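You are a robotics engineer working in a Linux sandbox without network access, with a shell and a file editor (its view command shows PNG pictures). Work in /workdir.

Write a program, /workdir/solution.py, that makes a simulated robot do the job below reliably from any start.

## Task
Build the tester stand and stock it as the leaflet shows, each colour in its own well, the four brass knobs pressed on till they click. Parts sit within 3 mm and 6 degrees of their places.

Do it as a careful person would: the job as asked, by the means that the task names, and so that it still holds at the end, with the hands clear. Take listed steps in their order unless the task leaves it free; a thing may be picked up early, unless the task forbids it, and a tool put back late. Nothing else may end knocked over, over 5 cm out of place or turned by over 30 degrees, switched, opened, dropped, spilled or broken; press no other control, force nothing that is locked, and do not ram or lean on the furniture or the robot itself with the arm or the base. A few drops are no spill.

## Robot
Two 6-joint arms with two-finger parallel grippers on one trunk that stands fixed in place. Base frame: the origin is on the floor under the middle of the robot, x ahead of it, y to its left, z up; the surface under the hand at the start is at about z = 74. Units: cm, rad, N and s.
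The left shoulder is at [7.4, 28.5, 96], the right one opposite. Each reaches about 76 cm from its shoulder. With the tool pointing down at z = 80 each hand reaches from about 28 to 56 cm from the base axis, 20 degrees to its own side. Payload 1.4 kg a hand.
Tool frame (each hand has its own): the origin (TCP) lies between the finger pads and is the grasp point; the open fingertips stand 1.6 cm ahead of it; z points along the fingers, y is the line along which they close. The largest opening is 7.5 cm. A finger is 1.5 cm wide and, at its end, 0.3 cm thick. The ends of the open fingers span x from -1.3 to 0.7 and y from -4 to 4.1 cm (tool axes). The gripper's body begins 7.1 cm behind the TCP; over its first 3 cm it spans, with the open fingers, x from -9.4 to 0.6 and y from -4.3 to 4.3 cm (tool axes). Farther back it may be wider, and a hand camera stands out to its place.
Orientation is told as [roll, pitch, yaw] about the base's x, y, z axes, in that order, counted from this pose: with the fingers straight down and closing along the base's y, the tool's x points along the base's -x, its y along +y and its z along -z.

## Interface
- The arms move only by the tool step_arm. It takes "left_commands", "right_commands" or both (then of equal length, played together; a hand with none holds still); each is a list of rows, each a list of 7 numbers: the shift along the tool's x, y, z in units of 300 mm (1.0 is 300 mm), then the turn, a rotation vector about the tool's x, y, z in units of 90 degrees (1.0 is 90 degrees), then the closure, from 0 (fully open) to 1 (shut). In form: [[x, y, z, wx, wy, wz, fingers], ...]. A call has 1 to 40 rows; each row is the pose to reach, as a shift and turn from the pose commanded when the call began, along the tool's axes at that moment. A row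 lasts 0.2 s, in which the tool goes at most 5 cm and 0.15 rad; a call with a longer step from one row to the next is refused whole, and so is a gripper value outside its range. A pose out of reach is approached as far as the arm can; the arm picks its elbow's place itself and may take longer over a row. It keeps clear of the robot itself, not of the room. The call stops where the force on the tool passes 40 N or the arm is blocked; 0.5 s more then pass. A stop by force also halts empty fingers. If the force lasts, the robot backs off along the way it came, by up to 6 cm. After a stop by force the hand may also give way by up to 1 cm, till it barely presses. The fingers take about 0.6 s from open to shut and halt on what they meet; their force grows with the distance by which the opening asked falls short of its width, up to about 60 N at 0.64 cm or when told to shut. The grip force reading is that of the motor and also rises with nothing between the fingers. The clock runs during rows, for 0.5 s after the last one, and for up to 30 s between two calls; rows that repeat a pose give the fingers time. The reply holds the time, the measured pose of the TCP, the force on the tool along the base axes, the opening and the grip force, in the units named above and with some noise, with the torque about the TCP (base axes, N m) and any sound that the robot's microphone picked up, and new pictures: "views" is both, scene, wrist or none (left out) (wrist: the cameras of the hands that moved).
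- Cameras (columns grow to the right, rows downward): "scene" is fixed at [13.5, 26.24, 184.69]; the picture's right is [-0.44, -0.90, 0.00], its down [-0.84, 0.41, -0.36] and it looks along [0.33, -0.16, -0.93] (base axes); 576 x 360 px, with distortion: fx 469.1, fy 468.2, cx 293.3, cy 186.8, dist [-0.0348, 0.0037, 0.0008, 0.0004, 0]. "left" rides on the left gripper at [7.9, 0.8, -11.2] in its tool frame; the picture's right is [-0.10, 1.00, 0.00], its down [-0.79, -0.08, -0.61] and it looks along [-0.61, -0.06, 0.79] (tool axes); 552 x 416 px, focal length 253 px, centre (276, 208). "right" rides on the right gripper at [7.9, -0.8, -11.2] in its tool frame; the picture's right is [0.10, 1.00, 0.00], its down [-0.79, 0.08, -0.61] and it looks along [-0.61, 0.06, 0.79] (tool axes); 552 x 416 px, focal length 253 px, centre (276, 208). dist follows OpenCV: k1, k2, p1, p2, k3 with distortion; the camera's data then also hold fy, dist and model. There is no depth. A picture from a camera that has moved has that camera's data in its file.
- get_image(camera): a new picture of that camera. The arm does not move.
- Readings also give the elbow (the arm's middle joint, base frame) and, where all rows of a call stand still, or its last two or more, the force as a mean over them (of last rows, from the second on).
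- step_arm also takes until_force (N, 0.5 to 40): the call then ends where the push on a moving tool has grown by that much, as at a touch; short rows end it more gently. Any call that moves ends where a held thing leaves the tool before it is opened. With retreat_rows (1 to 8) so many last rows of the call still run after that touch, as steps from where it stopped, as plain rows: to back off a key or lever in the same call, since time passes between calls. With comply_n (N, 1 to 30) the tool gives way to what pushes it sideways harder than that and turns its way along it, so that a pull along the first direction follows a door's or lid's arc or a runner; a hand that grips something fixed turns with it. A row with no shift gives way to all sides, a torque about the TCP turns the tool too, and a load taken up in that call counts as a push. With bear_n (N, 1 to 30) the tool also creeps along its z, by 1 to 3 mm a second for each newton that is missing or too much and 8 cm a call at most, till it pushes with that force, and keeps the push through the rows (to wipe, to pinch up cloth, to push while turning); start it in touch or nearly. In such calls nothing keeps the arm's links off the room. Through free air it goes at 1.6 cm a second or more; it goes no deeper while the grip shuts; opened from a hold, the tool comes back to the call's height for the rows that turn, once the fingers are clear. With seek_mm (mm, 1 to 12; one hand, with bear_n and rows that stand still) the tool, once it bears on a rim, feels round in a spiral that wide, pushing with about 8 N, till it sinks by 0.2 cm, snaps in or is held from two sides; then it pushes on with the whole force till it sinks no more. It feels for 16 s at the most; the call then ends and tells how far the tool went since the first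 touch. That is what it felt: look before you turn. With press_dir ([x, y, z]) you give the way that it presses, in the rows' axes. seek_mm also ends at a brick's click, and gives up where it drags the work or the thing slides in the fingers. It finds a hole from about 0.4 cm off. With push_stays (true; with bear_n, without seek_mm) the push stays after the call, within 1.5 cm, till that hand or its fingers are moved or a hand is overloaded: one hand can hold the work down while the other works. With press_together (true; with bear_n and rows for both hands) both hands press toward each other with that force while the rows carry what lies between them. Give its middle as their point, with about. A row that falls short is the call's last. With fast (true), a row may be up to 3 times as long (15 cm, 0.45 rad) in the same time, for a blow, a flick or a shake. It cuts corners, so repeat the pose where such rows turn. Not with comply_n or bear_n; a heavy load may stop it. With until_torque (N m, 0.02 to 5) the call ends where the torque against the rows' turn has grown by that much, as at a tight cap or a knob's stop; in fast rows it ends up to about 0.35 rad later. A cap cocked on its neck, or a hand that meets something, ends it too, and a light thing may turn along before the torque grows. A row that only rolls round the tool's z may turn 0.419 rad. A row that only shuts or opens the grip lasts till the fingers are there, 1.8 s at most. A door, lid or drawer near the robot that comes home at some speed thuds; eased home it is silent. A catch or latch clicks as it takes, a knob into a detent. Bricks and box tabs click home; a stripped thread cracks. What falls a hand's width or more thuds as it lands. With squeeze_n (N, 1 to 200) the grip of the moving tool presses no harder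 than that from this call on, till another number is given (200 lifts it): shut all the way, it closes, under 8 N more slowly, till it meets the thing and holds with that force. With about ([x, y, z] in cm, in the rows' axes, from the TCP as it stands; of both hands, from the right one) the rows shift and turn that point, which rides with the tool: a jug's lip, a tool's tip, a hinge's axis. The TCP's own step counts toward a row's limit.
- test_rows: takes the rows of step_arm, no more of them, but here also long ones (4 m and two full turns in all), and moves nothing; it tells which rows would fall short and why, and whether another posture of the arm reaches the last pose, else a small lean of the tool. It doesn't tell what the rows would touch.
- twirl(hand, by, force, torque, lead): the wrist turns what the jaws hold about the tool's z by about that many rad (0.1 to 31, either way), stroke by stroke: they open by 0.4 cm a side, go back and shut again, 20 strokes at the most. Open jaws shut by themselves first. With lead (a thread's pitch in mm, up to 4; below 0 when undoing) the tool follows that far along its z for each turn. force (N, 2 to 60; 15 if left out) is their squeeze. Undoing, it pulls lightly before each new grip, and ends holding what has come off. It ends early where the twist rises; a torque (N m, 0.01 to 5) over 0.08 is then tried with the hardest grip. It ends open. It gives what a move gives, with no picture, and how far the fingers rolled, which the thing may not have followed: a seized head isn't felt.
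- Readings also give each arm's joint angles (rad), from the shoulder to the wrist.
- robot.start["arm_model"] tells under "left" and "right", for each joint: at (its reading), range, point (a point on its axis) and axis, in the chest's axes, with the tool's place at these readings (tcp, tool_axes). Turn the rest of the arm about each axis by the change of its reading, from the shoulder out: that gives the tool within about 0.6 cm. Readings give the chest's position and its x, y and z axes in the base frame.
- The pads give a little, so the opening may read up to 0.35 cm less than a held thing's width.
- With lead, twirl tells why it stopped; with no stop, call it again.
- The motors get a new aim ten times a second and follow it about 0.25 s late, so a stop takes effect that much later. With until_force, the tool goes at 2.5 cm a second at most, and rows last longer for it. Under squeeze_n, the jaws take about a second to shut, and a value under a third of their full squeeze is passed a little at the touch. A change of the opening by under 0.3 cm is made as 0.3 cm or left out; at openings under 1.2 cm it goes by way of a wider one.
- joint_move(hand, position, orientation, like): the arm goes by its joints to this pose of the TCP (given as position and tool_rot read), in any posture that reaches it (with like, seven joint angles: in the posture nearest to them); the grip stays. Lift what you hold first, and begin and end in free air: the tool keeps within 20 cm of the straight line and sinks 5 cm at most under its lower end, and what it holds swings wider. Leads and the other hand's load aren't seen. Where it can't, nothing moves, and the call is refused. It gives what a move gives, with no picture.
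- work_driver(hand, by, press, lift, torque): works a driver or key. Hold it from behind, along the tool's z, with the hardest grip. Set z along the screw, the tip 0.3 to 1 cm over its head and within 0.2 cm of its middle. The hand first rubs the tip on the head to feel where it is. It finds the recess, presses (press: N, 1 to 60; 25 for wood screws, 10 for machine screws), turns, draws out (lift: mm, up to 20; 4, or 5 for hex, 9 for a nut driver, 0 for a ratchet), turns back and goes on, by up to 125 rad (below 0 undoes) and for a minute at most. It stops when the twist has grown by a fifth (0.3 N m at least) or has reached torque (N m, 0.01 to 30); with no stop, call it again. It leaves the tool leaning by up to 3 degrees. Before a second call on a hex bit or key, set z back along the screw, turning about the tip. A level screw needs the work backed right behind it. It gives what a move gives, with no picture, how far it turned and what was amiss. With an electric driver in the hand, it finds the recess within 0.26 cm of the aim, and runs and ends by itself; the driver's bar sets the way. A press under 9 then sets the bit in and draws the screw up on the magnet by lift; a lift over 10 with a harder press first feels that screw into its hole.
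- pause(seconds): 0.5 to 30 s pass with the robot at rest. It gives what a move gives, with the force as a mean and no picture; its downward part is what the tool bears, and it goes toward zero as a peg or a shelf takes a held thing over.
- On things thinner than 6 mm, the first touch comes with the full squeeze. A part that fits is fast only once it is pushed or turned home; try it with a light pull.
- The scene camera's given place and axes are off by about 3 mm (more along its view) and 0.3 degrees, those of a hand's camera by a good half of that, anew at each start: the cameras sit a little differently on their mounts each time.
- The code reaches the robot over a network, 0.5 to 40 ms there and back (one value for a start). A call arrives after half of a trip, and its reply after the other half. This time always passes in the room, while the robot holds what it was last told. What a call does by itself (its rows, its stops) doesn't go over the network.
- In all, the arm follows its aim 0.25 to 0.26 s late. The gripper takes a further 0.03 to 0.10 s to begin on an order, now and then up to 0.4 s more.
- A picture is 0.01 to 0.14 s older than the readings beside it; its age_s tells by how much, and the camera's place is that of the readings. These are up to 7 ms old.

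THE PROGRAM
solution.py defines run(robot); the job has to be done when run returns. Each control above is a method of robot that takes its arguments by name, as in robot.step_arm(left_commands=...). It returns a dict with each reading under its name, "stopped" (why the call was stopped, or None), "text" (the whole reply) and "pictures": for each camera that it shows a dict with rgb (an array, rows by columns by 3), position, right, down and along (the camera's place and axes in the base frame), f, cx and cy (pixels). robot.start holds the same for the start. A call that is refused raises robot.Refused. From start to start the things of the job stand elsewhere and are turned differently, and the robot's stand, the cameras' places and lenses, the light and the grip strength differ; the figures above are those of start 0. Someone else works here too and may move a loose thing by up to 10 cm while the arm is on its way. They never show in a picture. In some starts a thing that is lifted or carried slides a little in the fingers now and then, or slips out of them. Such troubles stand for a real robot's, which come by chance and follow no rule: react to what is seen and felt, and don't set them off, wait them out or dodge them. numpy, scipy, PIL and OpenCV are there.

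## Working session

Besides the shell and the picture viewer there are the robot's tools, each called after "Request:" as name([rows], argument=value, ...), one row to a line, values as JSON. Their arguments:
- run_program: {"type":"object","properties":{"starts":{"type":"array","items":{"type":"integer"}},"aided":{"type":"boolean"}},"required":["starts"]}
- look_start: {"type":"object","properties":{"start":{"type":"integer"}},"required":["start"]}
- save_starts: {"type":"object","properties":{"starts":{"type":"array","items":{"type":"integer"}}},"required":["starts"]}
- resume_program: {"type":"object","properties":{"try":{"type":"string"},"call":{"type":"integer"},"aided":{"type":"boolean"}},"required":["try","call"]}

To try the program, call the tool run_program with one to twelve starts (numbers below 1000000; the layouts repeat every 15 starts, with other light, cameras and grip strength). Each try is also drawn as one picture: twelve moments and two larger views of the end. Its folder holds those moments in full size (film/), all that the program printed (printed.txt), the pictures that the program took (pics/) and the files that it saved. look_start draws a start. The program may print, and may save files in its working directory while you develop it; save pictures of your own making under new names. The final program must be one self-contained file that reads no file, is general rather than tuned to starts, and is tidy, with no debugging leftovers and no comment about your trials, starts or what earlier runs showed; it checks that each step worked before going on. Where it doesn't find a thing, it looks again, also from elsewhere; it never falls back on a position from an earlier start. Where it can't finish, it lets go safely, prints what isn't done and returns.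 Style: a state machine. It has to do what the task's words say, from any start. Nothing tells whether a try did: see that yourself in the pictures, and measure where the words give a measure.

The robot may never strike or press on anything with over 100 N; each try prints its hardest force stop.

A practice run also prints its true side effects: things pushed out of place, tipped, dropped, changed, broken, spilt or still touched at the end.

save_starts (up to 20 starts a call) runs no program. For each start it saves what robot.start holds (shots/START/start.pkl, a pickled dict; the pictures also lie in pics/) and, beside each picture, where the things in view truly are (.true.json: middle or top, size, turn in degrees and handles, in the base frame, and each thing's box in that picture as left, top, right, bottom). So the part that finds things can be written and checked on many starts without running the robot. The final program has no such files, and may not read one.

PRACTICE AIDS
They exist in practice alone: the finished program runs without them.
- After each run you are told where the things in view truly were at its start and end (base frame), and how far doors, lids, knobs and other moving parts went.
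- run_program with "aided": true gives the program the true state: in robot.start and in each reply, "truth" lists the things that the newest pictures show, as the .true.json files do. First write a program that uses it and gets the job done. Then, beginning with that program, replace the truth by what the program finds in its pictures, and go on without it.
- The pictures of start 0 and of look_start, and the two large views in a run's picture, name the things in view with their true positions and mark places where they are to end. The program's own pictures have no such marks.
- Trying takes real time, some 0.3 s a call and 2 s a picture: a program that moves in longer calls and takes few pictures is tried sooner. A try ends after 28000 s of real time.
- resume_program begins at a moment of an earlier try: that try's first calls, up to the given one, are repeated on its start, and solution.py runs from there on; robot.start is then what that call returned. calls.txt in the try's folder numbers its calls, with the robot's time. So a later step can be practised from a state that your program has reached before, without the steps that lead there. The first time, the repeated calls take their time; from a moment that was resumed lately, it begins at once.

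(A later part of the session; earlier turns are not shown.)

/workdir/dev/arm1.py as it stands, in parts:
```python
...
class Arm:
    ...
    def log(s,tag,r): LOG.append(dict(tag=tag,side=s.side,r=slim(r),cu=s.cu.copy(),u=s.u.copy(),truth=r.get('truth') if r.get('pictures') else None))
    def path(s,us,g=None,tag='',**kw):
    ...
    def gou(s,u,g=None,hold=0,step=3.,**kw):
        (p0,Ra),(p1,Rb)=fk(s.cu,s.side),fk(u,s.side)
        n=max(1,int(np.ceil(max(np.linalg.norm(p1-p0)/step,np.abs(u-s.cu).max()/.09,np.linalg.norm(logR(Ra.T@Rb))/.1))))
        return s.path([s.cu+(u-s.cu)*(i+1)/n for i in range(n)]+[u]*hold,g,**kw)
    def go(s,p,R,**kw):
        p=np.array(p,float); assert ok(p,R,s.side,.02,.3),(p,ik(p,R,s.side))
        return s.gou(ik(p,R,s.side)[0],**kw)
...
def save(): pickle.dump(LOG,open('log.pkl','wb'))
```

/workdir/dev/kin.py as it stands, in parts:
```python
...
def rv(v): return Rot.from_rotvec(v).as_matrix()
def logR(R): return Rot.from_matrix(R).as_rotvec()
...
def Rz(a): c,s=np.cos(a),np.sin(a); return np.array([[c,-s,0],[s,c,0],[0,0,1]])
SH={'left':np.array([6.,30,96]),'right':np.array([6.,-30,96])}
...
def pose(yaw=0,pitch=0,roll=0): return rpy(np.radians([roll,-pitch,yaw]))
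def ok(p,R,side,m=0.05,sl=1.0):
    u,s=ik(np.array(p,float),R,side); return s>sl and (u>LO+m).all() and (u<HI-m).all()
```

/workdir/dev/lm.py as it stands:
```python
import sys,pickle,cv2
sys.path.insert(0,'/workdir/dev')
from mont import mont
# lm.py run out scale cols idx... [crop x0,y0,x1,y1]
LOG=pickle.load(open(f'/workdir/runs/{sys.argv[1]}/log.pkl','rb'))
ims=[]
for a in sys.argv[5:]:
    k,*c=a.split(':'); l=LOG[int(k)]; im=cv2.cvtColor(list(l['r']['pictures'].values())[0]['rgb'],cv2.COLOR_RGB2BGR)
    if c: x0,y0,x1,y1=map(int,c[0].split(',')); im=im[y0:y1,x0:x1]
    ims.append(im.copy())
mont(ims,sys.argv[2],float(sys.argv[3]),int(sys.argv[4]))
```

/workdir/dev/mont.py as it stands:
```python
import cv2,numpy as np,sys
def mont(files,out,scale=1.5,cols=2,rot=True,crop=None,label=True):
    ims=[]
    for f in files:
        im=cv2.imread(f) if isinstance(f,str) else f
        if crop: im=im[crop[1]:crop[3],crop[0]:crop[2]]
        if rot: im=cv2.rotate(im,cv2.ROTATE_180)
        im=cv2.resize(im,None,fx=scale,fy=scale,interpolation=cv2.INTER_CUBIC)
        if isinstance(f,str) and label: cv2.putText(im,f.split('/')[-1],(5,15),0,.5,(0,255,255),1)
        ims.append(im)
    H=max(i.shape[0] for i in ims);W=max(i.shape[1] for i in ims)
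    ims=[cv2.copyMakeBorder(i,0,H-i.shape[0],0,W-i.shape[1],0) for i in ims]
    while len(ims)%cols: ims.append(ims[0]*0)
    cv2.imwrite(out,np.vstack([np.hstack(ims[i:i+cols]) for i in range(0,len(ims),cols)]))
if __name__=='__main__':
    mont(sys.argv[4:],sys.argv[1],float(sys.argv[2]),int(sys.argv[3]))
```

View /workdir/tmp/a.png

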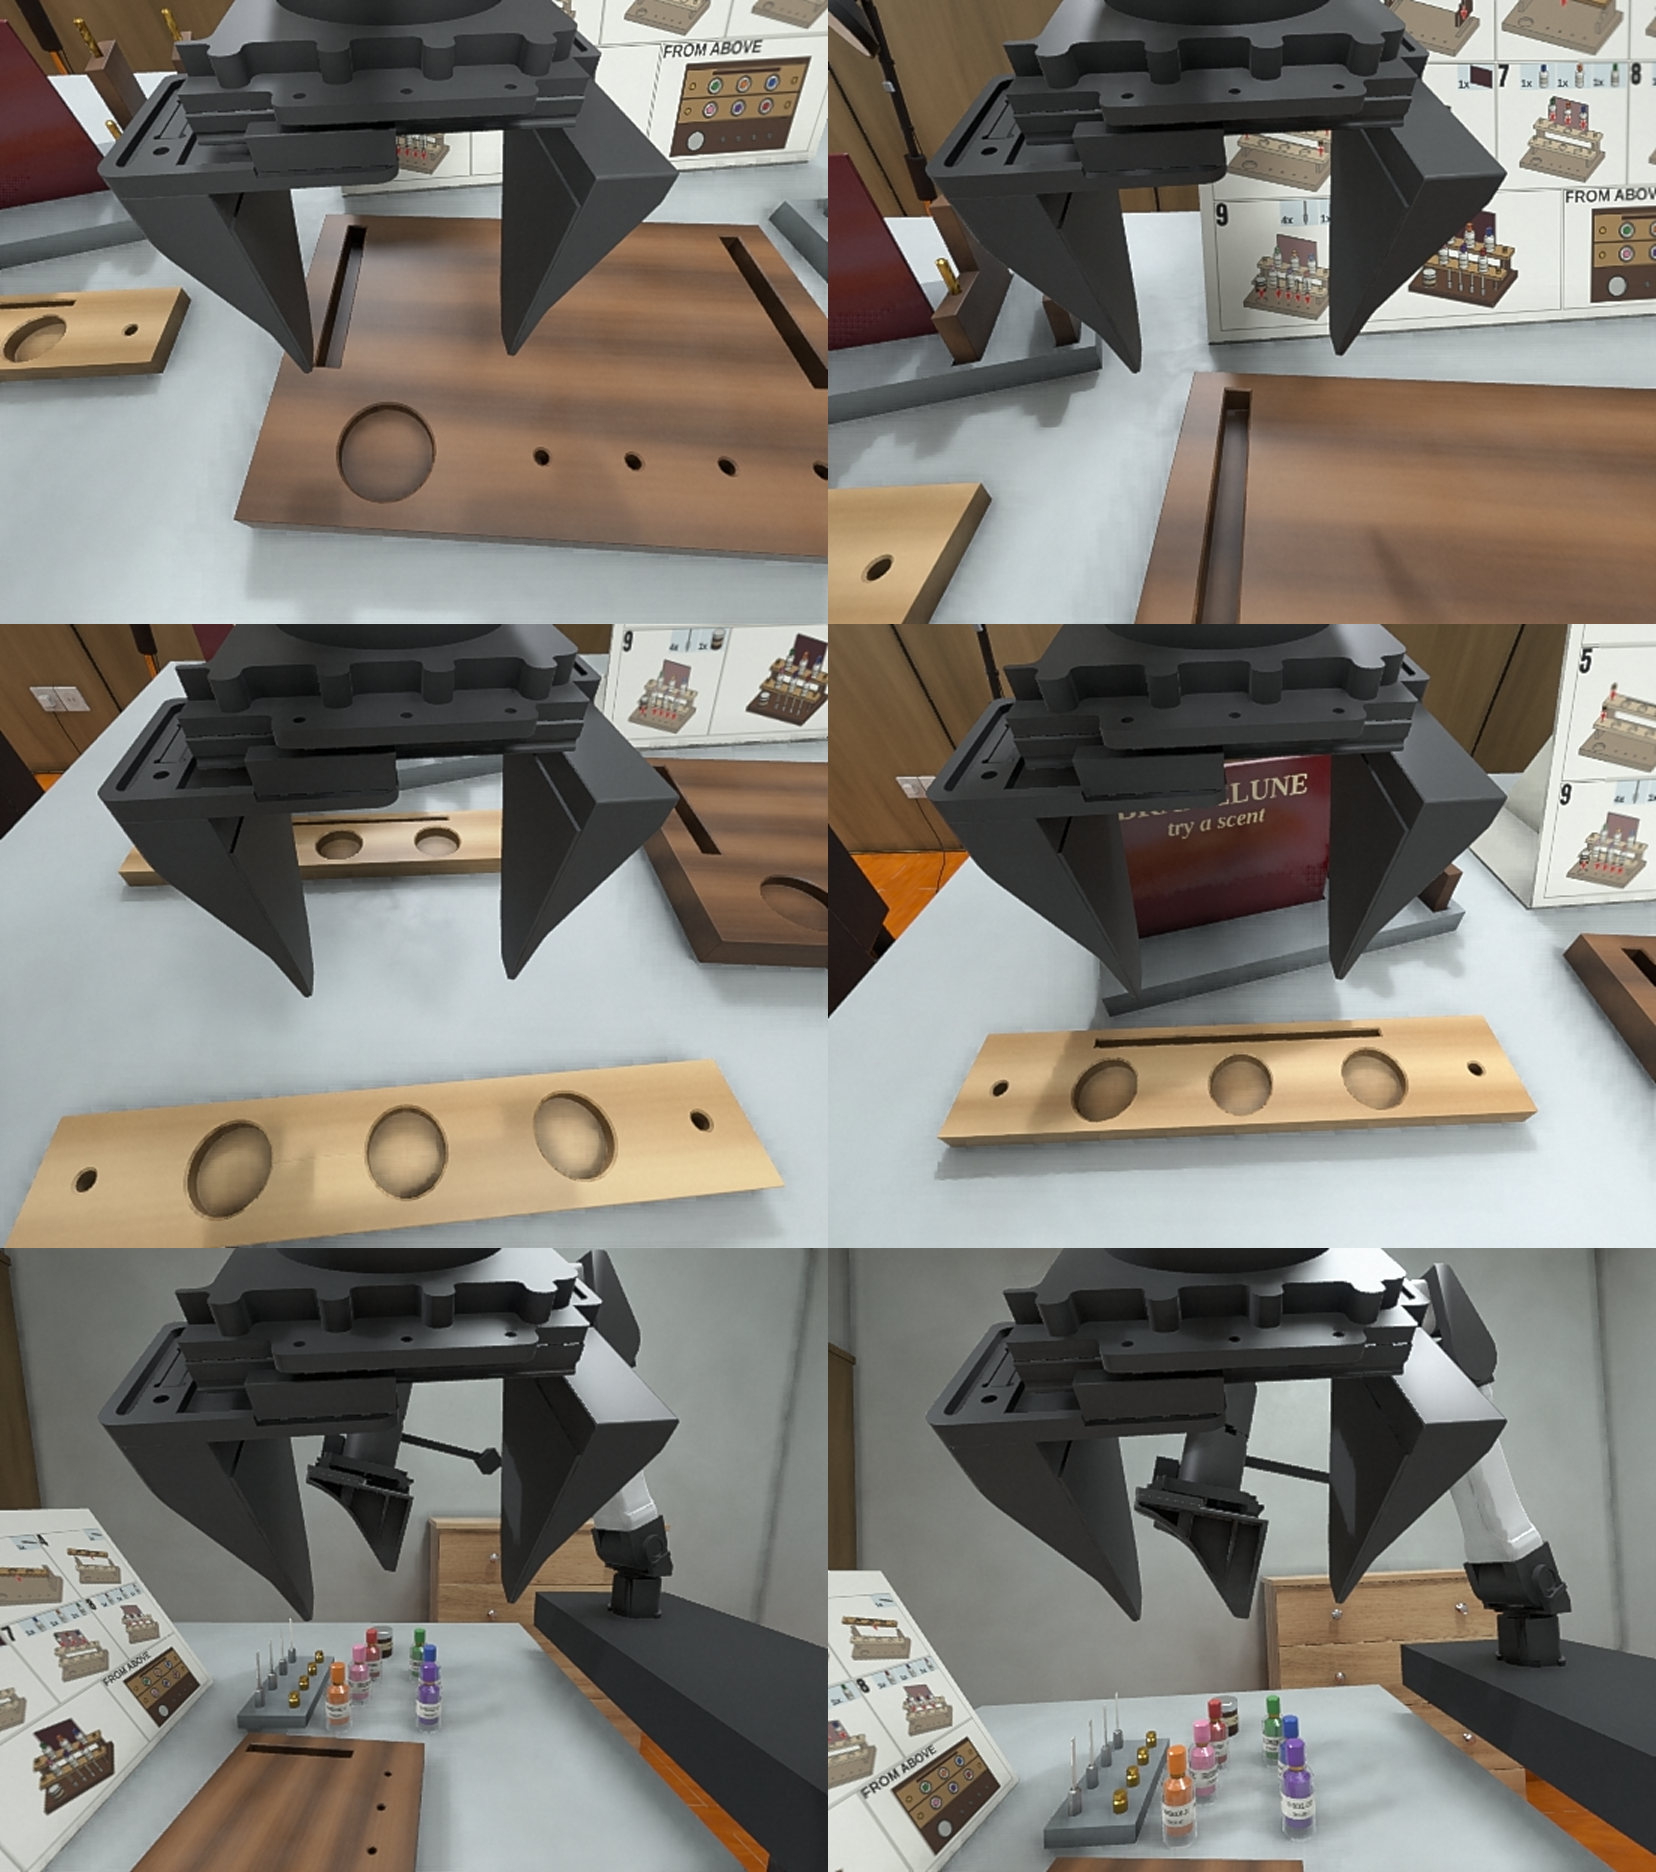

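```bash
cd /workdir; python3 dev/lm.py 005_start0 tmp/a.png 1.5 2 29 35 37 61 67 69
```

```text
(no output)
```

View /workdir/tmp/a.png

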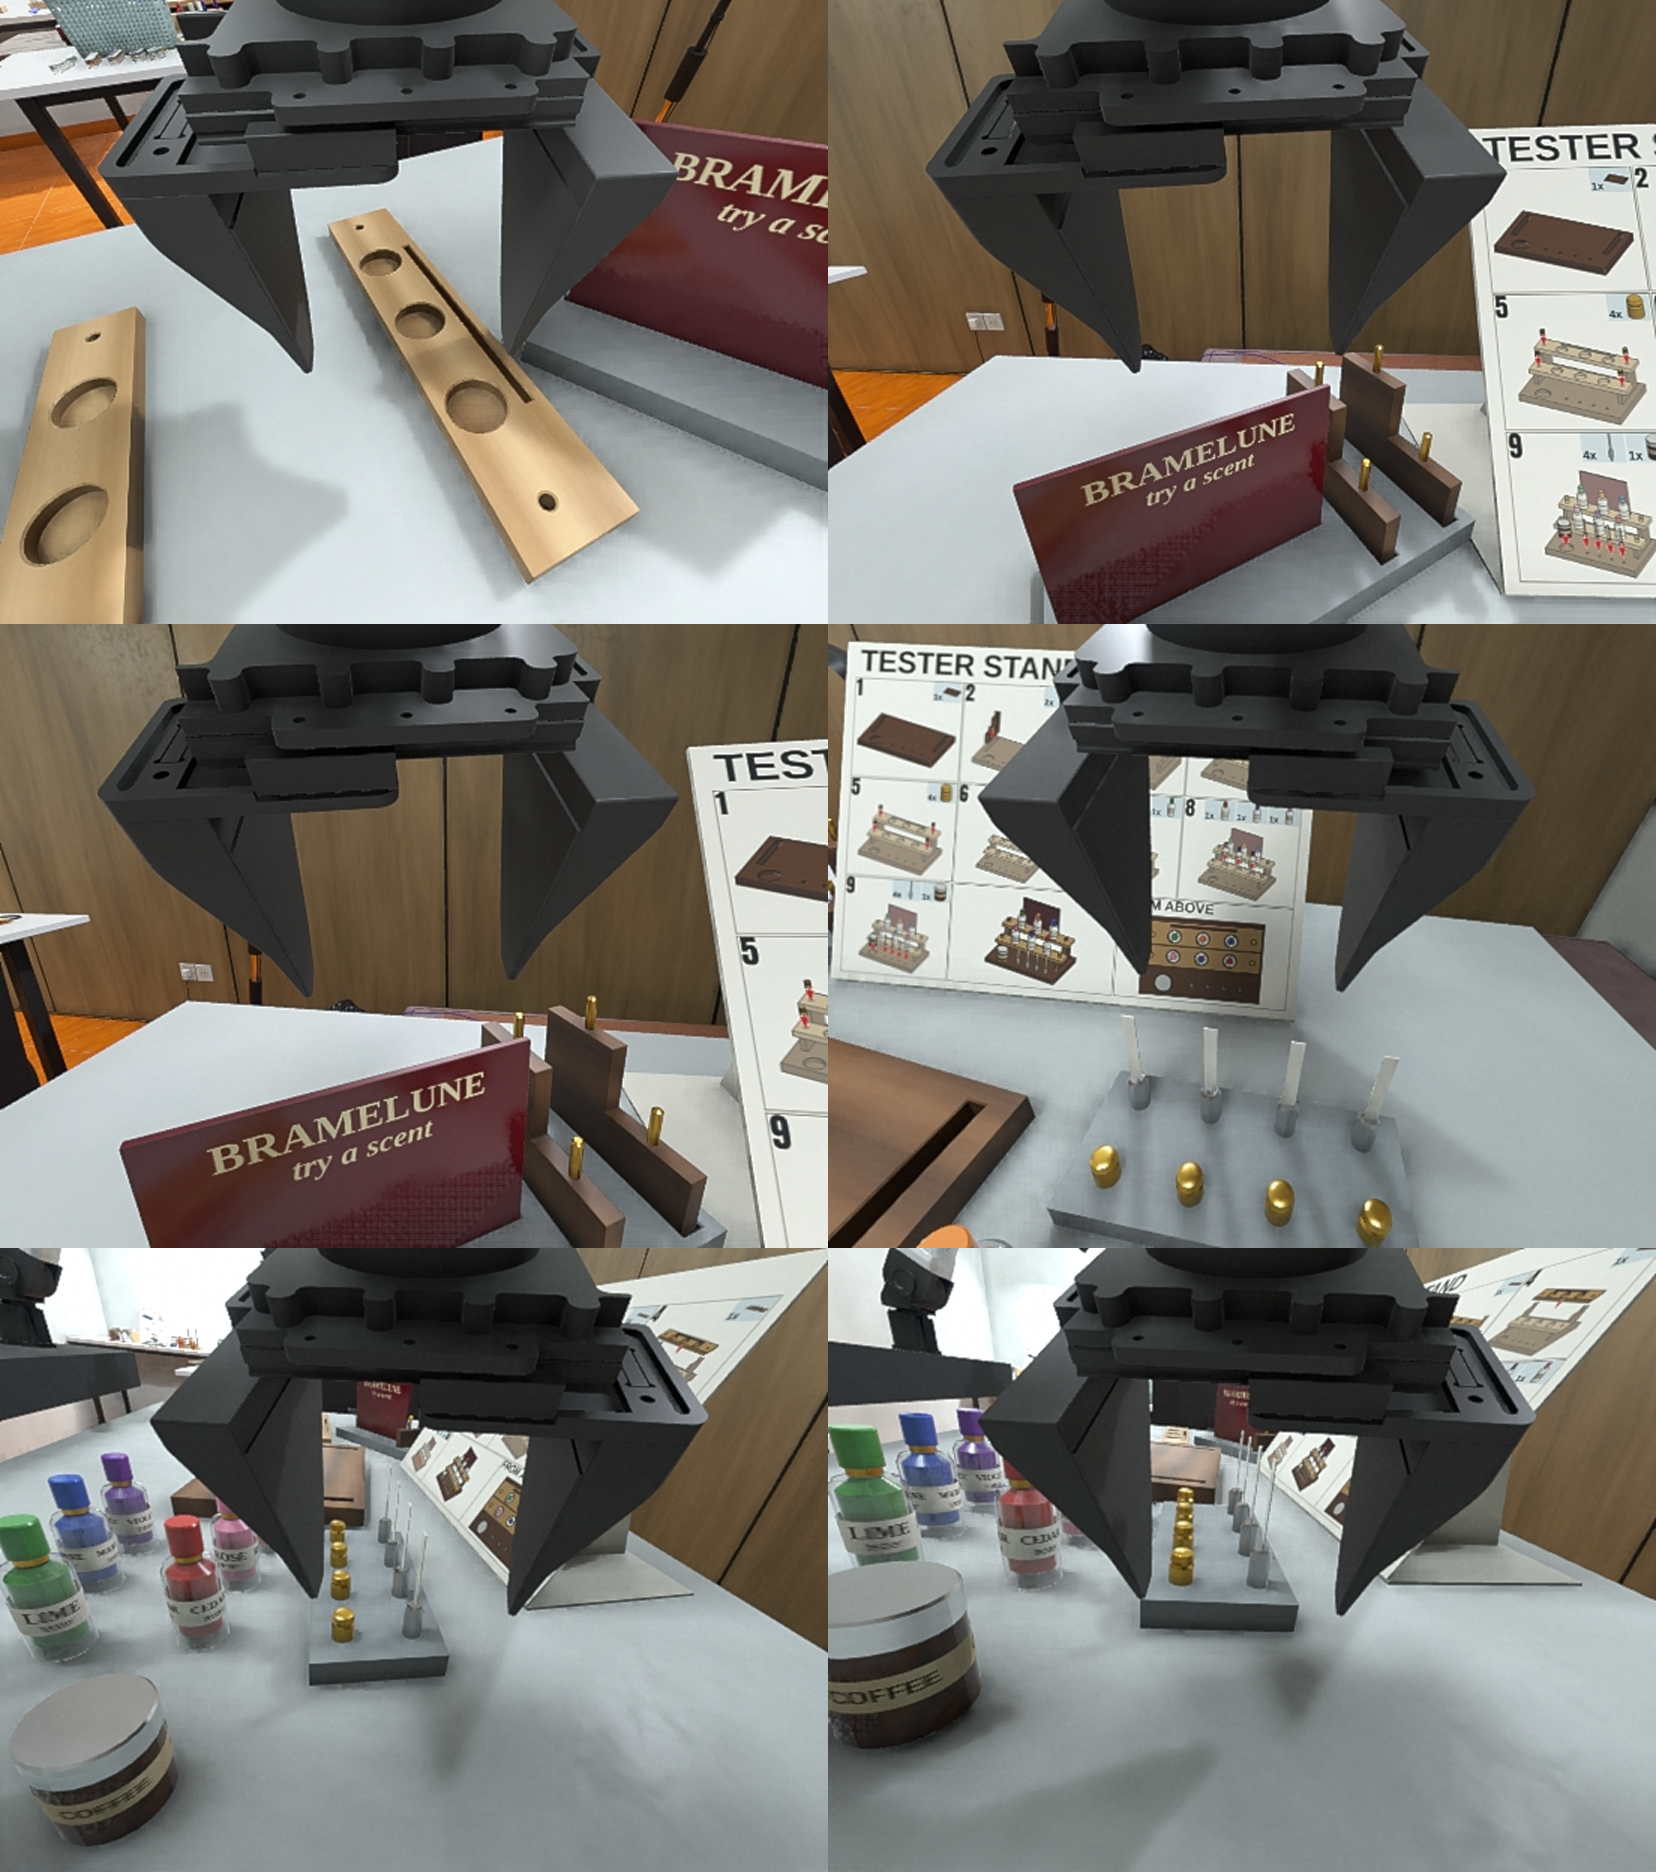

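```bash
cd /workdir; cat > dev/vis0.py <<'E'
import cv2
from kin import *
from scipy.ndimage import map_coordinates
def T_(R=None,p=(0,0,0)):
    T=np.eye(4); T[:3,3]=p
    if R is not None: T[:3,:3]=R
    return T
def inv(T): return T_(T[:3,:3].T,-T[:3,:3].T@T[:3,3])
def app(T,P): return P@T[:3,:3].T+T[:3,3]
def flat(x,y,yaw,z=74.): return T_(Rz(np.radians(yaw)),(x,y,z))
def ortho(M):
    U,_,V=np.linalg.svd(M); return U@V
class Pic:
    def __init__(s,d):
        s.T=T_(ortho(np.array([d['right'],d['down'],d['along']]).T),d['position']); s.f=d['f']; s.c=np.array([d['cx']-.5,d['cy']-.5]); s.rgb=d['rgb']
        s.img=cv2.GaussianBlur(np.sqrt(d['rgb'].astype(np.float32)/255),(0,0),.6)
    def proj(s,Pc): return Pc[...,:2]/Pc[...,2:]*s.f+s.c
def seg(a,b,step=.5,trim=.15):
    a,b=np.array(a,float),np.array(b,float);L=np.linalg.norm(b-a);t=(b-a)/L;n=max(2,int(L/step)); s=np.linspace(min(trim,L/3),L-min(trim,L/3),n)
    return np.hstack([a+s[:,None]*t,np.tile(t,(n,1))])
def loop(pts,**k): return np.vstack([seg(pts[i],pts[(i+1)%len(pts)],**k) for i in range(len(pts))])
def rect(x0,x1,y0,y1,z,**k): return loop([(x0,y0,z),(x1,y0,z),(x1,y1,z),(x0,y1,z)],**k)
def ring(x,y,z,r,n=16):
    a=np.arange(n)*2*np.pi/n; return np.c_[x+r*np.cos(a),y+r*np.sin(a),z+0*a,-np.sin(a),np.cos(a),0*a]
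def boxedges(lo,hi,**k):
    E=[rect(lo[0],hi[0],lo[1],hi[1],z,**k) for z in(lo[2],hi[2])]
    E+=[seg((x,y,lo[2]),(x,y,hi[2]),**k) for x in(lo[0],hi[0]) for y in(lo[1],hi[1])]
    return np.vstack(E)
def hidden(P,eye,lo,hi,eps=.03):
    d=P-eye; d=np.where(np.abs(d)<1e-9,1e-9,d); a=(np.array(lo)+eps-eye)/d; b=(np.array(hi)-eps-eye)/d
    t0=np.minimum(a,b).max(1);t1=np.maximum(a,b).min(1); return (t0<t1)&(t0<1)&(t1>0)
def fit(pic,Tco,E,boxes,mask,ranges=(12,8,5,3,2,2),dbg=None):
    for rg in ranges:
        eye=inv(Tco)[:3,3]; v=np.ones(len(E),bool)
        for lo,hi in boxes: v&=~hidden(E[:,:3],eye,lo,hi)
        Pc=app(Tco,E[v,:3]); tc=E[v,3:]@Tco[:3,:3].T
        uv=pic.proj(Pc); t=pic.proj(Pc+.01*tc)-uv; t/=np.linalg.norm(t,axis=1)[:,None]+1e-12; n=np.c_[-t[:,1],t[:,0]]
        H,W=mask.shape; k=(Pc[:,2]>1)&(uv[:,0]>3)&(uv[:,0]<W-4)&(uv[:,1]>3)&(uv[:,1]<H-4)
        k[k]=mask[uv[k,1].round().astype(int),uv[k,0].round().astype(int)]==0
        Pc,uv,t,n=Pc[k],uv[k],t[k],n[k]
        s=np.arange(-rg-1.5,rg+1.51,.5)
        prof=0
        for o in(-1.5,0,1.5):
            Q=(uv[:,None]+s[None,:,None]*n[:,None]+o*t[:,None]).astype(np.float32)
            prof=prof+cv2.remap(pic.img,Q[...,0],Q[...,1],cv2.INTER_LINEAR,borderMode=cv2.BORDER_REPLICATE)/3
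        g=np.linalg.norm(prof[:,2:]-prof[:,:-2],axis=2); sg=s[1:-1]
        pk=(g[:,1:-1]>=g[:,:-2])&(g[:,1:-1]>=g[:,2:]); sc=g[:,1:-1]*pk*np.exp(-.5*(sg[1:-1]/rg)**2)
        i=sc.argmax(1)+1; ar=np.arange(len(i)); a,b,c=g[ar,i-1],g[ar,i],g[ar,i+1]
        d=sg[i]+.5*.5*(a-c)/np.minimum(a-2*b+c,-1e-9); w0=np.clip(b/.06,0,1)*(sc.max(1)>0.008)
        tgt=uv+d[:,None]*n; Po=app(inv(Tco),Pc)
        for it in range(4):
            Pc=app(Tco,Po); r=((tgt-pic.proj(Pc))*n).sum(1)
            gn=np.c_[n,-(n*Pc[:,:2]).sum(1)/Pc[:,2]]*pic.f/Pc[:,2:]
            J=np.c_[gn,np.cross(Pc,gn)]; w=w0/(1+(r/(rg/5))**2)
            Hs=J.T@(J*w[:,None]); x=np.linalg.solve(Hs+np.diag([.3]*3+[100]*3),J.T@(w*r)); Tco=T_(rv(x[3:]),x[:3])@Tco
    if dbg is not None:
        im=cv2.resize(cv2.cvtColor(pic.rgb,cv2.COLOR_RGB2BGR),None,fx=2,fy=2,interpolation=cv2.INTER_CUBIC)
        for q,rr,ww in zip(pic.proj(app(Tco,Po)),r,w0): cv2.circle(im,tuple(((q+.5)*2-.5).round().astype(int)),1,(0,255,0) if abs(rr)<.7 and ww>0 else (0,0,255),-1)
        dbg.append(im)
    return Tco,float(((np.abs(r)<.7)&(w0>0)).mean()),len(r)
def rectify(pic,Tco,x0,x1,y0,y1,z,k=40):
    X,Y=np.meshgrid(np.arange(x1,x0,-1/k),np.arange(y1,y0,-1/k),indexing='ij')
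    uv=pic.proj(app(Tco,np.dstack([X,Y,X*0+z]))).astype(np.float32)
    return cv2.remap(cv2.cvtColor(pic.rgb,cv2.COLOR_RGB2BGR),uv[...,0],uv[...,1],cv2.INTER_CUBIC)
E
cat > tmp/mask.py <<'E'
import sys;sys.path.insert(0,'dev')
from vis0 import *
import pickle
LOG=pickle.load(open('runs/005_start0/log.pkl','rb'))+[]
for side in('left','right'):
    A=np.array([l['r']['pictures'][side]['rgb'] for l in LOG if side in l['r']['pictures'] and l['r'][side+'_width']>7]).astype(np.float32)
    m=np.percentile(A.max(3),80,axis=0)<115
    m=cv2.morphologyEx(m.astype(np.uint8),cv2.MORPH_CLOSE,np.ones((9,9)))
    n,lab=cv2.connectedComponents(m); m=(lab==lab[380,276]).astype(np.uint8)
    cv2.imwrite(f'tmp/mask_{side}.png',cv2.dilate(m,np.ones((7,7)))*255)
E
python3 tmp/mask.py
cat > tmp/b.py <<'E'
import sys;sys.path.insert(0,'dev')
from vis0 import *
from mont import mont
import pickle
LOG=pickle.load(open('runs/005_start0/log.pkl','rb'))
B=flat(49.2,1,-6); lo,hi=(-9.8,-15,0),(9.8,15,2.4); E=boxedges(lo,hi)
dbg=[];rect_=[]
for k in [1,7,11,81,45,73]:
    l=LOG[k];side=l['side'];pic=Pic(l['r']['pictures'][side]);mask=cv2.imread(f'tmp/mask_{side}.png',0)
    best=None
    for a in(-4,-2,0,2,4):
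      for b in(-3,0,3):
        r=fit(pic,T_(rv(np.radians([a,b,0])))@inv(pic.T)@B,E,[(lo,hi)],mask)
        if best is None or r[1]>best[1]: best=r
    Tco,q,n=fit(pic,best[0],E,[(lo,hi)],mask,(2,2),dbg)
    Tt=B@inv(Tco); print(k,q,n,Tt[:3,3]-pic.T[:3,3],np.degrees(logR(Tt[:3,:3]@pic.T[:3,:3].T)))
    rect_.append(rectify(pic,Tco,-10.5,10.5,-16,16,2.4,25))
mont(dbg[:4],'tmp/a.png',.7,2); mont(rect_[:4],'tmp/b.png',1,2,rot=False)
E
python3 tmp/b.py
```

```text
1 0.9444444444444444 180 [ 0.312 -0.249  0.013] [0.548 1.01  2.212]
7 0.7912087912087912 91 [ 0.827 -0.89   0.416] [1.377 3.423 3.303]
11 0.9592760180995475 221 [ 0.333 -0.42   0.017] [0.86  1.116 1.984]
81 0.9825174825174825 286 [-0.658 -0.425  0.137] [-0.211 -1.304  2.992]
45 0.7231404958677686 242 [ 7.209 -2.973  5.944] [ 2.515 12.82   3.113]
73 0.7028112449799196 249 [ 7.018 -2.311  5.978] [ 1.661 12.495  2.828]
```

View /workdir/tmp/b.png

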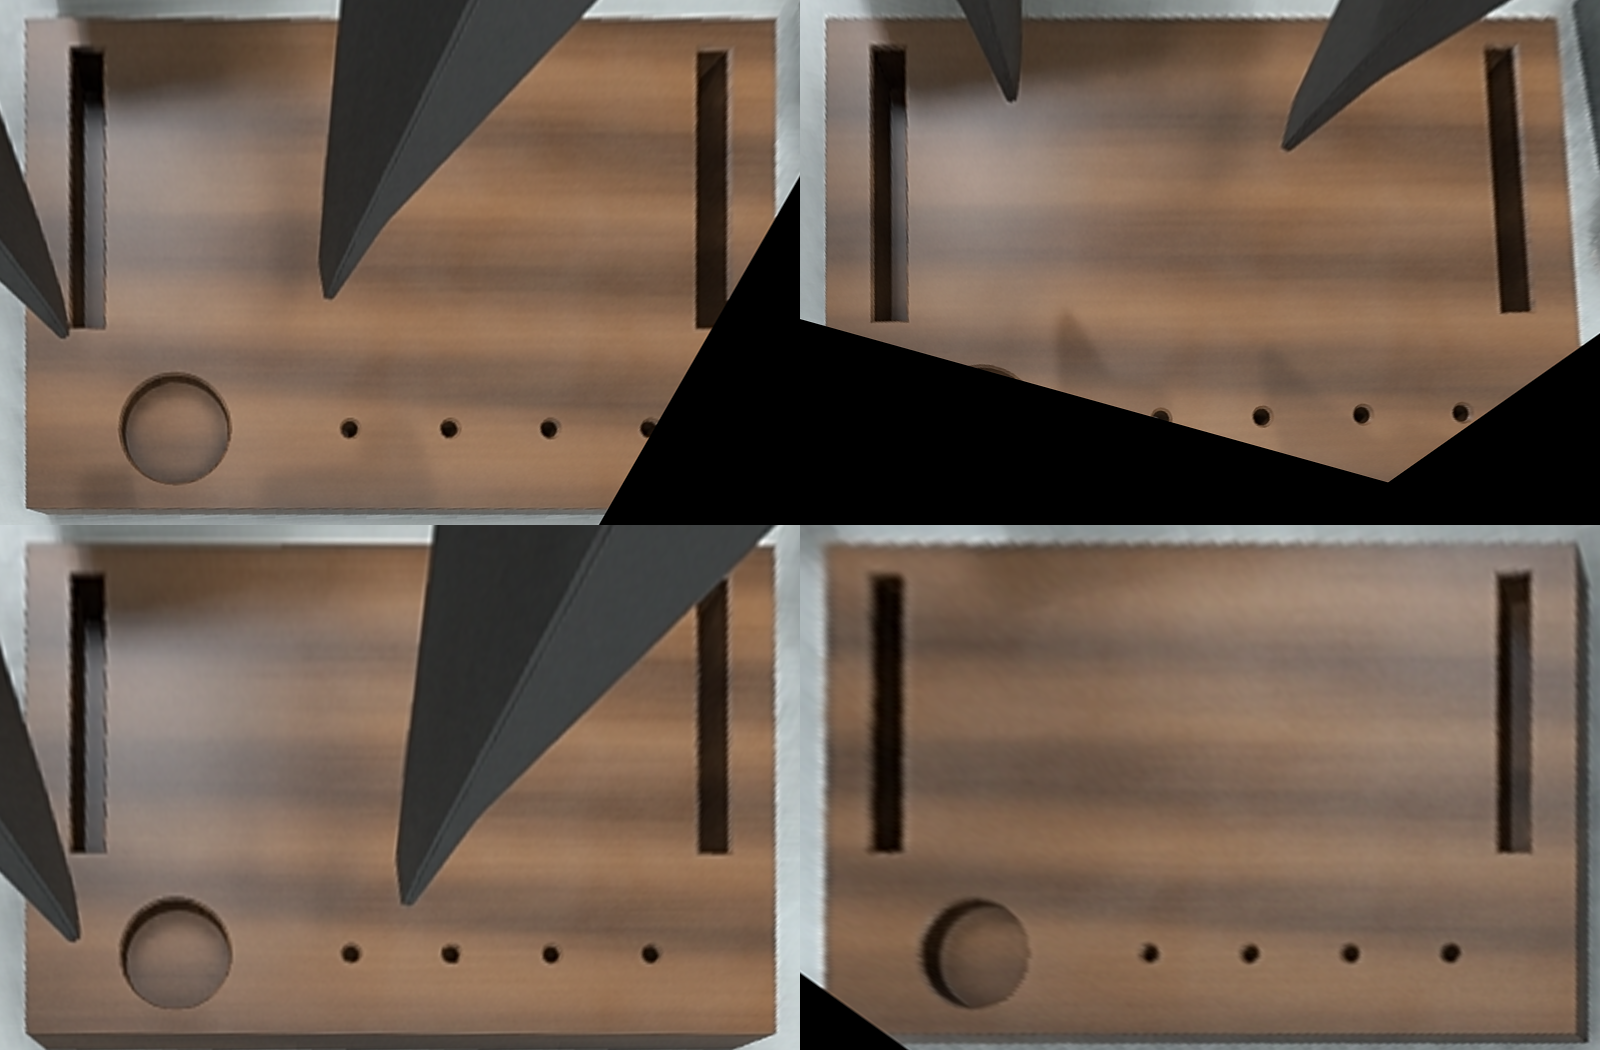

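```bash
cd /workdir; cat > tmp/b.py <<'E'
import sys;sys.path.insert(0,'dev')
from vis0 import *
from mont import mont
import pickle
LOG=pickle.load(open('runs/005_start0/log.pkl','rb'))
def do(k,B,E,box):
    l=LOG[k];side=l['side'];pic=Pic(l['r']['pictures'][side]);mask=cv2.imread(f'tmp/mask_{side}.png',0)
    best=None
    for a in(-3,-1,1,3):
      for b in(-3,0,3):
        r=fit(pic,T_(rv(np.radians([a,b,0])))@inv(pic.T)@B,E,box,mask)
        if best is None or r[1]>best[1]: best=r
    Tco,q,n=fit(pic,best[0],E,box,mask,(2,2))
    Tt=B@inv(Tco); print(k,round(q,2),n,Tt[:3,3]-pic.T[:3,3],np.degrees(logR(Tt[:3,:3]@pic.T[:3,:3].T)))
    return pic,Tco
def grid(im,x1,y1,k):
    for x in np.arange(np.ceil(x1*2)/2-.5,x1-im.shape[0]/k,-.5):
        r=int(round((x1-x)*k)); im[r,:8]=(0,255,255); cv2.putText(im,'%g'%x,(10,r+4),0,.35,(0,255,255))
    for y in np.arange(np.ceil(y1*2)/2-.5,y1-im.shape[1]/k,-.5):
        c=int(round((y1-y)*k)); im[:8,c]=(0,255,255); cv2.putText(im,'%g'%y,(c-10,20),0,.35,(0,255,255))
    return im
def zoom(pic,Tco,x,y,z,h=2,k=100): return grid(rectify(pic,Tco,x-h,x+h,y-h,y+h,z,k)[:400,:400].copy(),x+h,y+h,k)
if __name__=='__main__':
  B=flat(49.2,1,-6); lo,hi=(-9.8,-15,0),(9.8,15,2.4)
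  E=np.vstack([boxedges(lo,hi)]+[rect(-2.6,8.6,y-.7,y+.7,2.4) for y in(12.5,-12.5)]+[ring(-6.6,9,2.4,2.25,24)]+[ring(-6.6,y,2.3,.32,8) for y in(2,-2,-6,-10)])
  out=[]
  pic,T=do(1,B,E,[(lo,hi)]); out+=[zoom(pic,T,-2,12.5,2.4),zoom(pic,T,-6.6,10.5,2.4),zoom(pic,T,-6.6,1,2.4)]
  pic,T=do(5,B,E,[(lo,hi)]); out+=[zoom(pic,T,8,12.8,2.4)]
  lo,hi=(-2.5,-14.5,0),(2.5,14.5,1.4)
  pic,T=do(15,flat(32,34.4,2),boxedges(lo,hi),[(lo,hi)]); a=rectify(pic,T,-3,3,-16,16,1.4,50); out+=[zoom(pic,T,0,0,1.4),zoom(pic,T,0,-12.5,1.4)]
  lo,hi=(-2.8,-14.5,0),(2.8,14.5,1.4)
  pic,T=do(23,flat(52,38.5,0),boxedges(lo,hi),[(lo,hi)]); b=rectify(pic,T,-3,3,-16,16,1.4,50); out+=[zoom(pic,T,1,-7,1.4),zoom(pic,T,0,-12.5,1.4)]
  mont(out,'tmp/b.png',1,4,rot=False); cv2.imwrite('tmp/b.png',np.vstack([cv2.imread('tmp/b.png'),grid(a,3,16,50)[:,:1600],grid(b,3,16,50)[:,:1600]]))
E
python3 tmp/b.py
```

```text
1 0.85 293 [ 0.314 -0.24   0.007] [0.547 1.001 2.206]
5 0.88 111 [ 0.158  0.046 -0.169] [-0.984  0.803  1.733]
15 1.0 159 [ 0.41  -0.346  0.14 ] [-0.762  0.866  2.178]
23 0.91 202 [ 6.954 -0.516  4.508] [-0.409 20.23   2.354]
```

View /workdir/tmp/b.png

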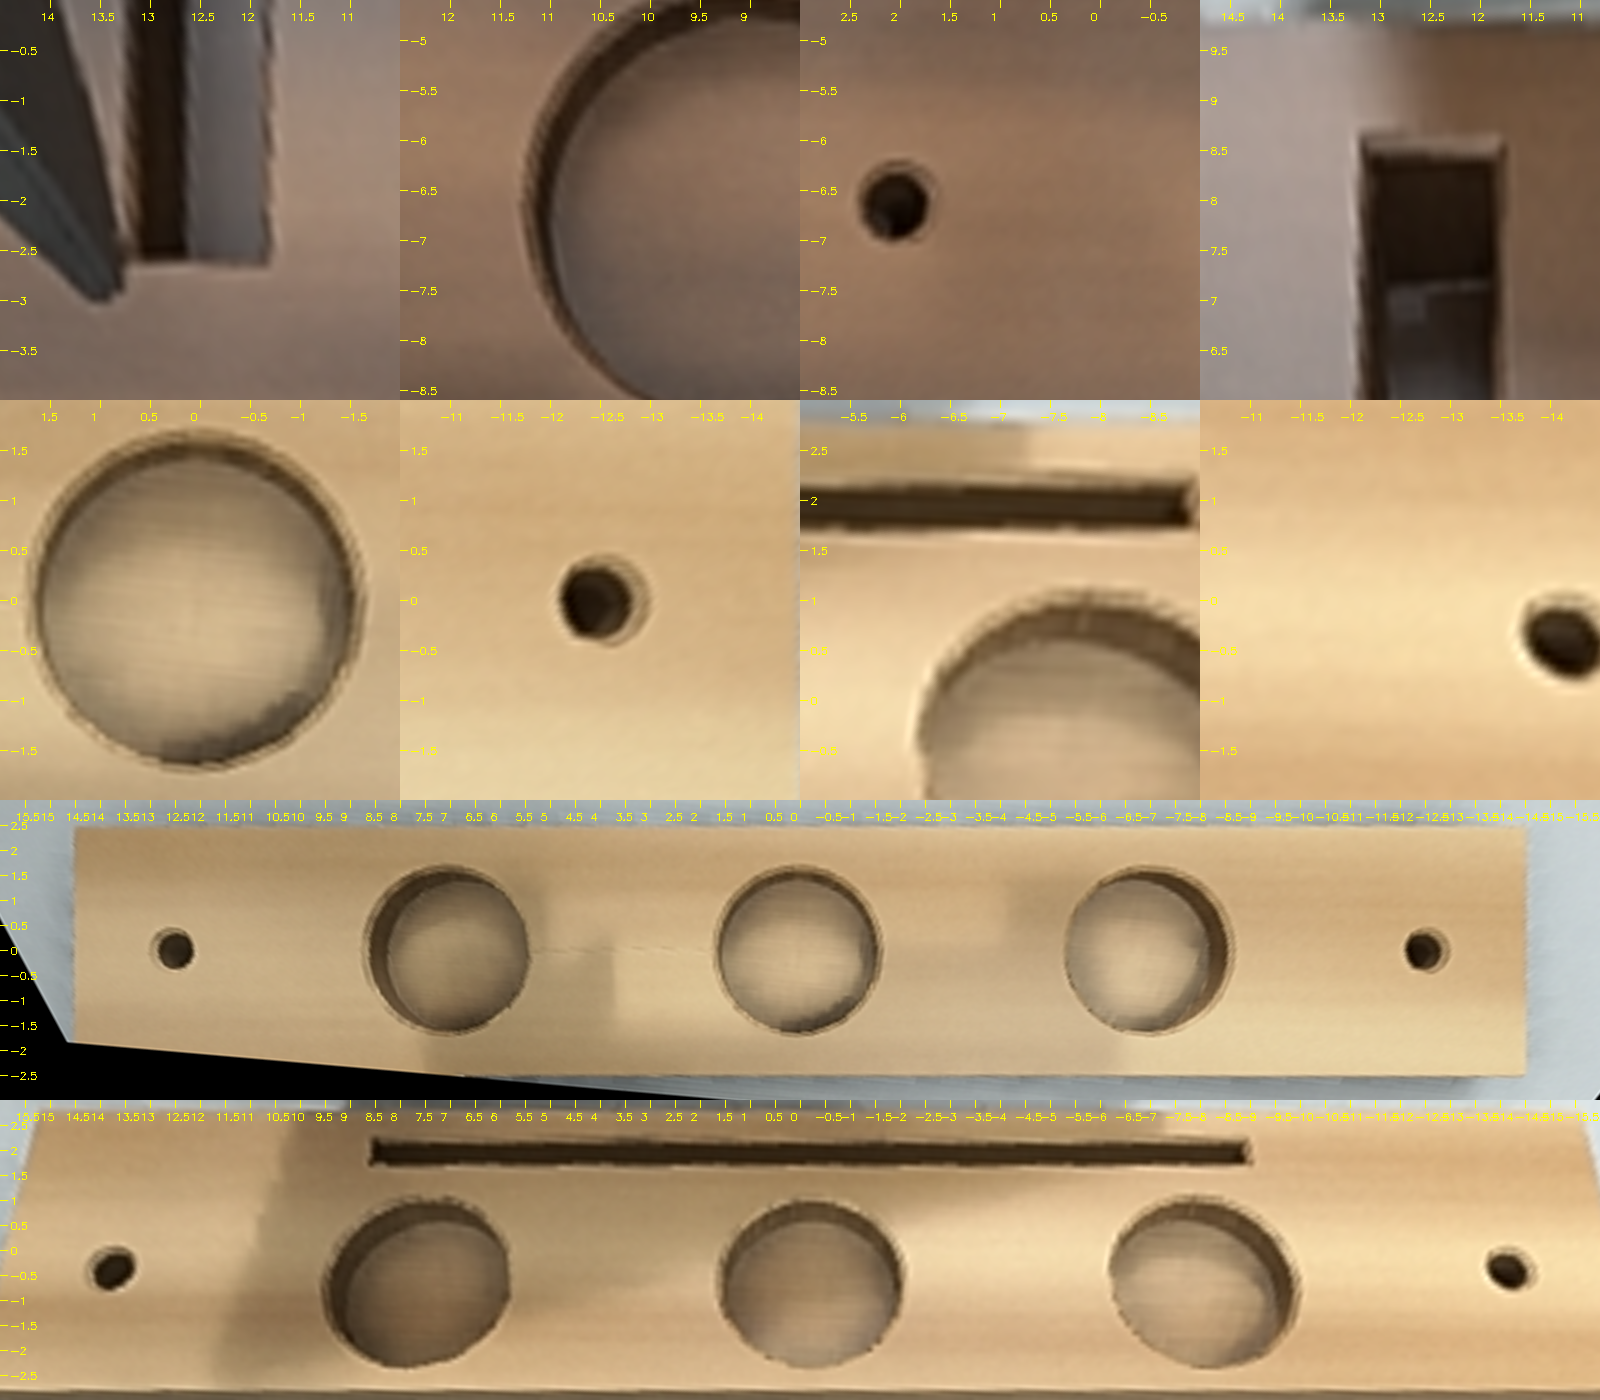

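```bash
cd /workdir; cat dev/kin.py dev/arm1.py > solution.py; cat >> solution.py <<'E'
def run(robot):
    L=Arm(robot,'left'); R=Arm(robot,'right')
    b=[t for t in robot.start['truth'] if 'base' in t['name']][0]; c=np.array(b['centre'])
    t=time.time(); rng=np.random.default_rng(int(c[0]*10))
    for A,O,park in((L,R,[30,-45,97]),(R,L,[30,45,97])):
        O.go(park,pose(0,10))
        A.go([38,20*np.sign(-park[1]),96],pose(0,10))
        n=0
        while n<22:
            p=c+[rng.uniform(-8,6),rng.uniform(-12,12),0]; p[2]=rng.uniform(88,96)
            az=np.degrees(np.arctan2(*(p-SH[A.side])[1::-1])); Rr=pose(az+rng.uniform(-50,50),rng.uniform(0,35),rng.uniform(-12,12))
            cam=p+Rr@[7.9,0,-11.2]; d=Rr.T@(c-cam); 
            if not ok(p,Rr,A.side,.08,.7) or abs(np.arctan2(d[1],d[2]))>.4 or not -.65<np.arctan2(d[0],d[2])<-.2: continue
            A.go(p,Rr,hold=3,tag='pose',views='wrist'); n+=1
            if n==11 and A is L or n==22 and A is R:
                u0=A.cu.copy()
                for j in ((3,4,5) if A is L else (0,1,2)):
                    for a in (.025,.04,.055,.02,0,-.02):
                        u=u0.copy();u[j]+=a*(1 if j!=1 else 1.4)
                        A.gou(u,tag=f'j{j}',hold=1,views='wrist')
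                    u0=u
        A.go([38,20*np.sign(-park[1]),96],pose(0,10))
    print(time.time()-t)
    save()
E
```

```text
(no output)
```

Request:
run_program(starts=[0,1,2], aided=true)

```text
start 0: the program ran to its end; ended at 170 s after 86 calls; force stops 0; side effects: none; picture: runs/006_start0/film.png
truly, at the start (base frame, cm): tester stand base middle [49.2, 1.0, 75.2], turned -96.0 degrees; stepped side panel middle [67.6, 29.9, 80.2], turned -75.0 degrees; stepped side panel middle [69.1, 24.6, 80.2], turned -75.0 degrees; plain shelf middle [32.0, 34.4, 74.7], turned -88.0 degrees; slotted shelf middle [52.0, 38.5, 74.7], turned -90.0 degrees; name board middle [63.4, 39.4, 80.6], turned -75.0 degrees; pink tester middle [46.4, -25.6, 78.1], turned 110.0 degrees; purple tester middle [37.1, -19.7, 78.1], turned -57.0 degrees; red tester middle [45.3, -32.1, 78.1], turned 172.0 degrees; green tester middle [37.8, -32.4, 78.1], turned 36.0 degrees; orange tester middle [48.3, -19.7, 78.1], turned 53.0 degrees; blue tester middle [36.7, -25.5, 78.1], turned -30.0 degrees; blotter holder middle [58.7, -21.5, 78.8], turned -91.0 degrees; blotter holder middle [58.6, -26.0, 78.8], turned -91.0 degrees; blotter holder middle [58.6, -30.5, 78.8], turned -91.0 degrees; blotter holder middle [58.5, -35.0, 78.8], turned -91.0 degrees
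truly, at the end (base frame, cm): tester stand base middle [49.2, 1.0, 75.2], turned -96.0 degrees; stepped side panel middle [67.6, 29.9, 80.2], turned -75.0 degrees; stepped side panel middle [69.1, 24.6, 80.2], turned -75.0 degrees; plain shelf middle [32.0, 34.4, 74.7], turned -88.0 degrees; slotted shelf middle [52.0, 38.5, 74.7], turned -90.0 degrees; name board middle [63.4, 39.4, 80.6], turned -75.0 degrees; pink tester middle [46.4, -25.6, 78.1], turned 110.0 degrees; purple tester middle [37.1, -19.7, 78.1], turned -57.0 degrees; red tester middle [45.3, -32.1, 78.1], turned 172.0 degrees; green tester middle [37.8, -32.4, 78.1], turned 36.0 degrees; orange tester middle [48.3, -19.7, 78.1], turned 53.0 degrees; blue tester middle [36.7, -25.5, 78.1], turned -30.0 degrees; blotter holder middle [58.7, -21.5, 78.8], turned -91.0 degrees; blotter holder middle [58.6, -26.0, 78.8], turned -91.0 degrees; blotter holder middle [58.6, -30.5, 78.8], turned -91.0 degrees; blotter holder middle [58.5, -35.0, 78.8], turned -91.0 degrees
204.15714597702026

start 1: the program ran to its end; ended at 165 s after 86 calls; force stops 0; side effects: none; picture: runs/006_start1/film.png
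truly, at the start (base frame, cm): tester stand base middle [49.9, -9.6, 75.2], turned -90.0 degrees; stepped side panel middle [62.5, 21.3, 80.2], turned -102.0 degrees; stepped side panel middle [61.4, 15.9, 80.2], turned -102.0 degrees; plain shelf middle [33.6, 26.1, 74.7], turned -63.0 degrees; slotted shelf middle [49.3, 24.5, 74.7], turned -86.0 degrees; name board middle [63.1, 31.6, 80.6], turned -102.0 degrees; pink tester middle [47.2, -36.9, 78.1], turned 98.0 degrees; purple tester middle [36.3, -21.9, 78.1], turned -87.0 degrees; red tester middle [49.5, -45.6, 78.1], turned 176.0 degrees; green tester middle [32.5, -34.5, 78.1], turned 31.0 degrees; orange tester middle [34.0, -28.7, 78.1], turned 46.0 degrees; blue tester middle [27.1, -23.9, 78.1], turned -60.0 degrees; blotter holder middle [61.9, -33.2, 78.8], turned -100.0 degrees; blotter holder middle [61.2, -37.6, 78.8], turned -100.0 degrees; blotter holder middle [60.4, -42.0, 78.8], turned -100.0 degrees; blotter holder middle [59.6, -46.5, 78.8], turned -100.0 degrees
truly, at the end (base frame, cm): tester stand base middle [49.9, -9.6, 75.2], turned -90.0 degrees; stepped side panel middle [62.5, 21.3, 80.2], turned -102.0 degrees; stepped side panel middle [61.4, 15.9, 80.2], turned -102.0 degrees; plain shelf middle [33.6, 26.1, 74.7], turned -63.0 degrees; slotted shelf middle [49.3, 24.5, 74.7], turned -86.0 degrees; name board middle [63.1, 31.6, 80.6], turned -102.0 degrees; pink tester middle [47.2, -36.9, 78.1], turned 98.0 degrees; purple tester middle [36.3, -21.9, 78.1], turned -87.0 degrees; red tester middle [49.5, -45.6, 78.1], turned 176.0 degrees; green tester middle [32.5, -34.5, 78.1], turned 31.0 degrees; orange tester middle [34.0, -28.7, 78.1], turned 46.0 degrees;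 blue tester middle [27.1, -23.9, 78.1], turned -60.0 degrees; blotter holder middle [61.9, -33.2, 78.8], turned -100.0 degrees; blotter holder middle [61.2, -37.6, 78.8], turned -100.0 degrees; blotter holder middle [60.4, -42.0, 78.8], turned -100.0 degrees; blotter holder middle [59.6, -46.5, 78.8], turned -100.0 degrees
202.84014177322388

start 2: the program ran to its end; ended at 174 s after 86 calls; force stops 0; side effects: none; picture: runs/006_start2/film.png
truly, at the start (base frame, cm): tester stand base middle [46.2, 0.9, 75.2], turned -83.0 degrees; stepped side panel middle [63.9, 29.4, 80.2], turned -79.0 degrees; stepped side panel middle [65.0, 24.0, 80.2], turned -79.0 degrees; plain shelf middle [28.4, 34.0, 74.7], turned -118.0 degrees; slotted shelf middle [49.0, 36.6, 74.7], turned -90.0 degrees; name board middle [60.5, 39.2, 80.6], turned -79.0 degrees; pink tester middle [48.1, -25.4, 78.1], turned 112.0 degrees; purple tester middle [33.4, -20.3, 78.1], turned -86.0 degrees; red tester middle [51.2, -36.9, 78.1], turned -168.0 degrees; green tester middle [29.4, -32.5, 78.1], turned -13.0 degrees; orange tester middle [48.1, -19.2, 78.1], turned 75.0 degrees; blue tester middle [41.6, -22.1, 78.1], turned -40.0 degrees; blotter holder middle [61.4, -21.6, 78.8], turned -87.0 degrees; blotter holder middle [61.6, -26.1, 78.8], turned -87.0 degrees; blotter holder middle [61.9, -30.6, 78.8], turned -87.0 degrees; blotter holder middle [62.2, -35.1, 78.8], turned -87.0 degrees
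truly, at the end (base frame, cm): tester stand base middle [46.2, 0.9, 75.2], turned -83.0 degrees; stepped side panel middle [63.9, 29.4, 80.2], turned -79.0 degrees; stepped side panel middle [65.0, 24.0, 80.2], turned -79.0 degrees; plain shelf middle [28.4, 34.0, 74.7], turned -118.0 degrees; slotted shelf middle [49.0, 36.6, 74.7], turned -90.0 degrees; name board middle [60.5, 39.2, 80.6], turned -79.0 degrees; pink tester middle [48.1, -25.4, 78.1], turned 112.0 degrees; purple tester middle [33.4, -20.3, 78.1], turned -86.0 degrees; red tester middle [51.2, -36.9, 78.1], turned -168.0 degrees; green tester middle [29.4, -32.5, 78.1], turned -13.0 degrees; orange tester middle [48.1, -19.2, 78.1], turned 75.0 degrees; blue tester middle [41.6, -22.1, 78.1], turned -40.0 degrees; blotter holder middle [61.4, -21.6, 78.8], turned -87.0 degrees; blotter holder middle [61.6, -26.1, 78.8], turned -87.0 degrees; blotter holder middle [61.9, -30.6, 78.8], turned -87.0 degrees; blotter holder middle [62.2, -35.1, 78.8], turned -87.0 degrees
204.69033432006836
```

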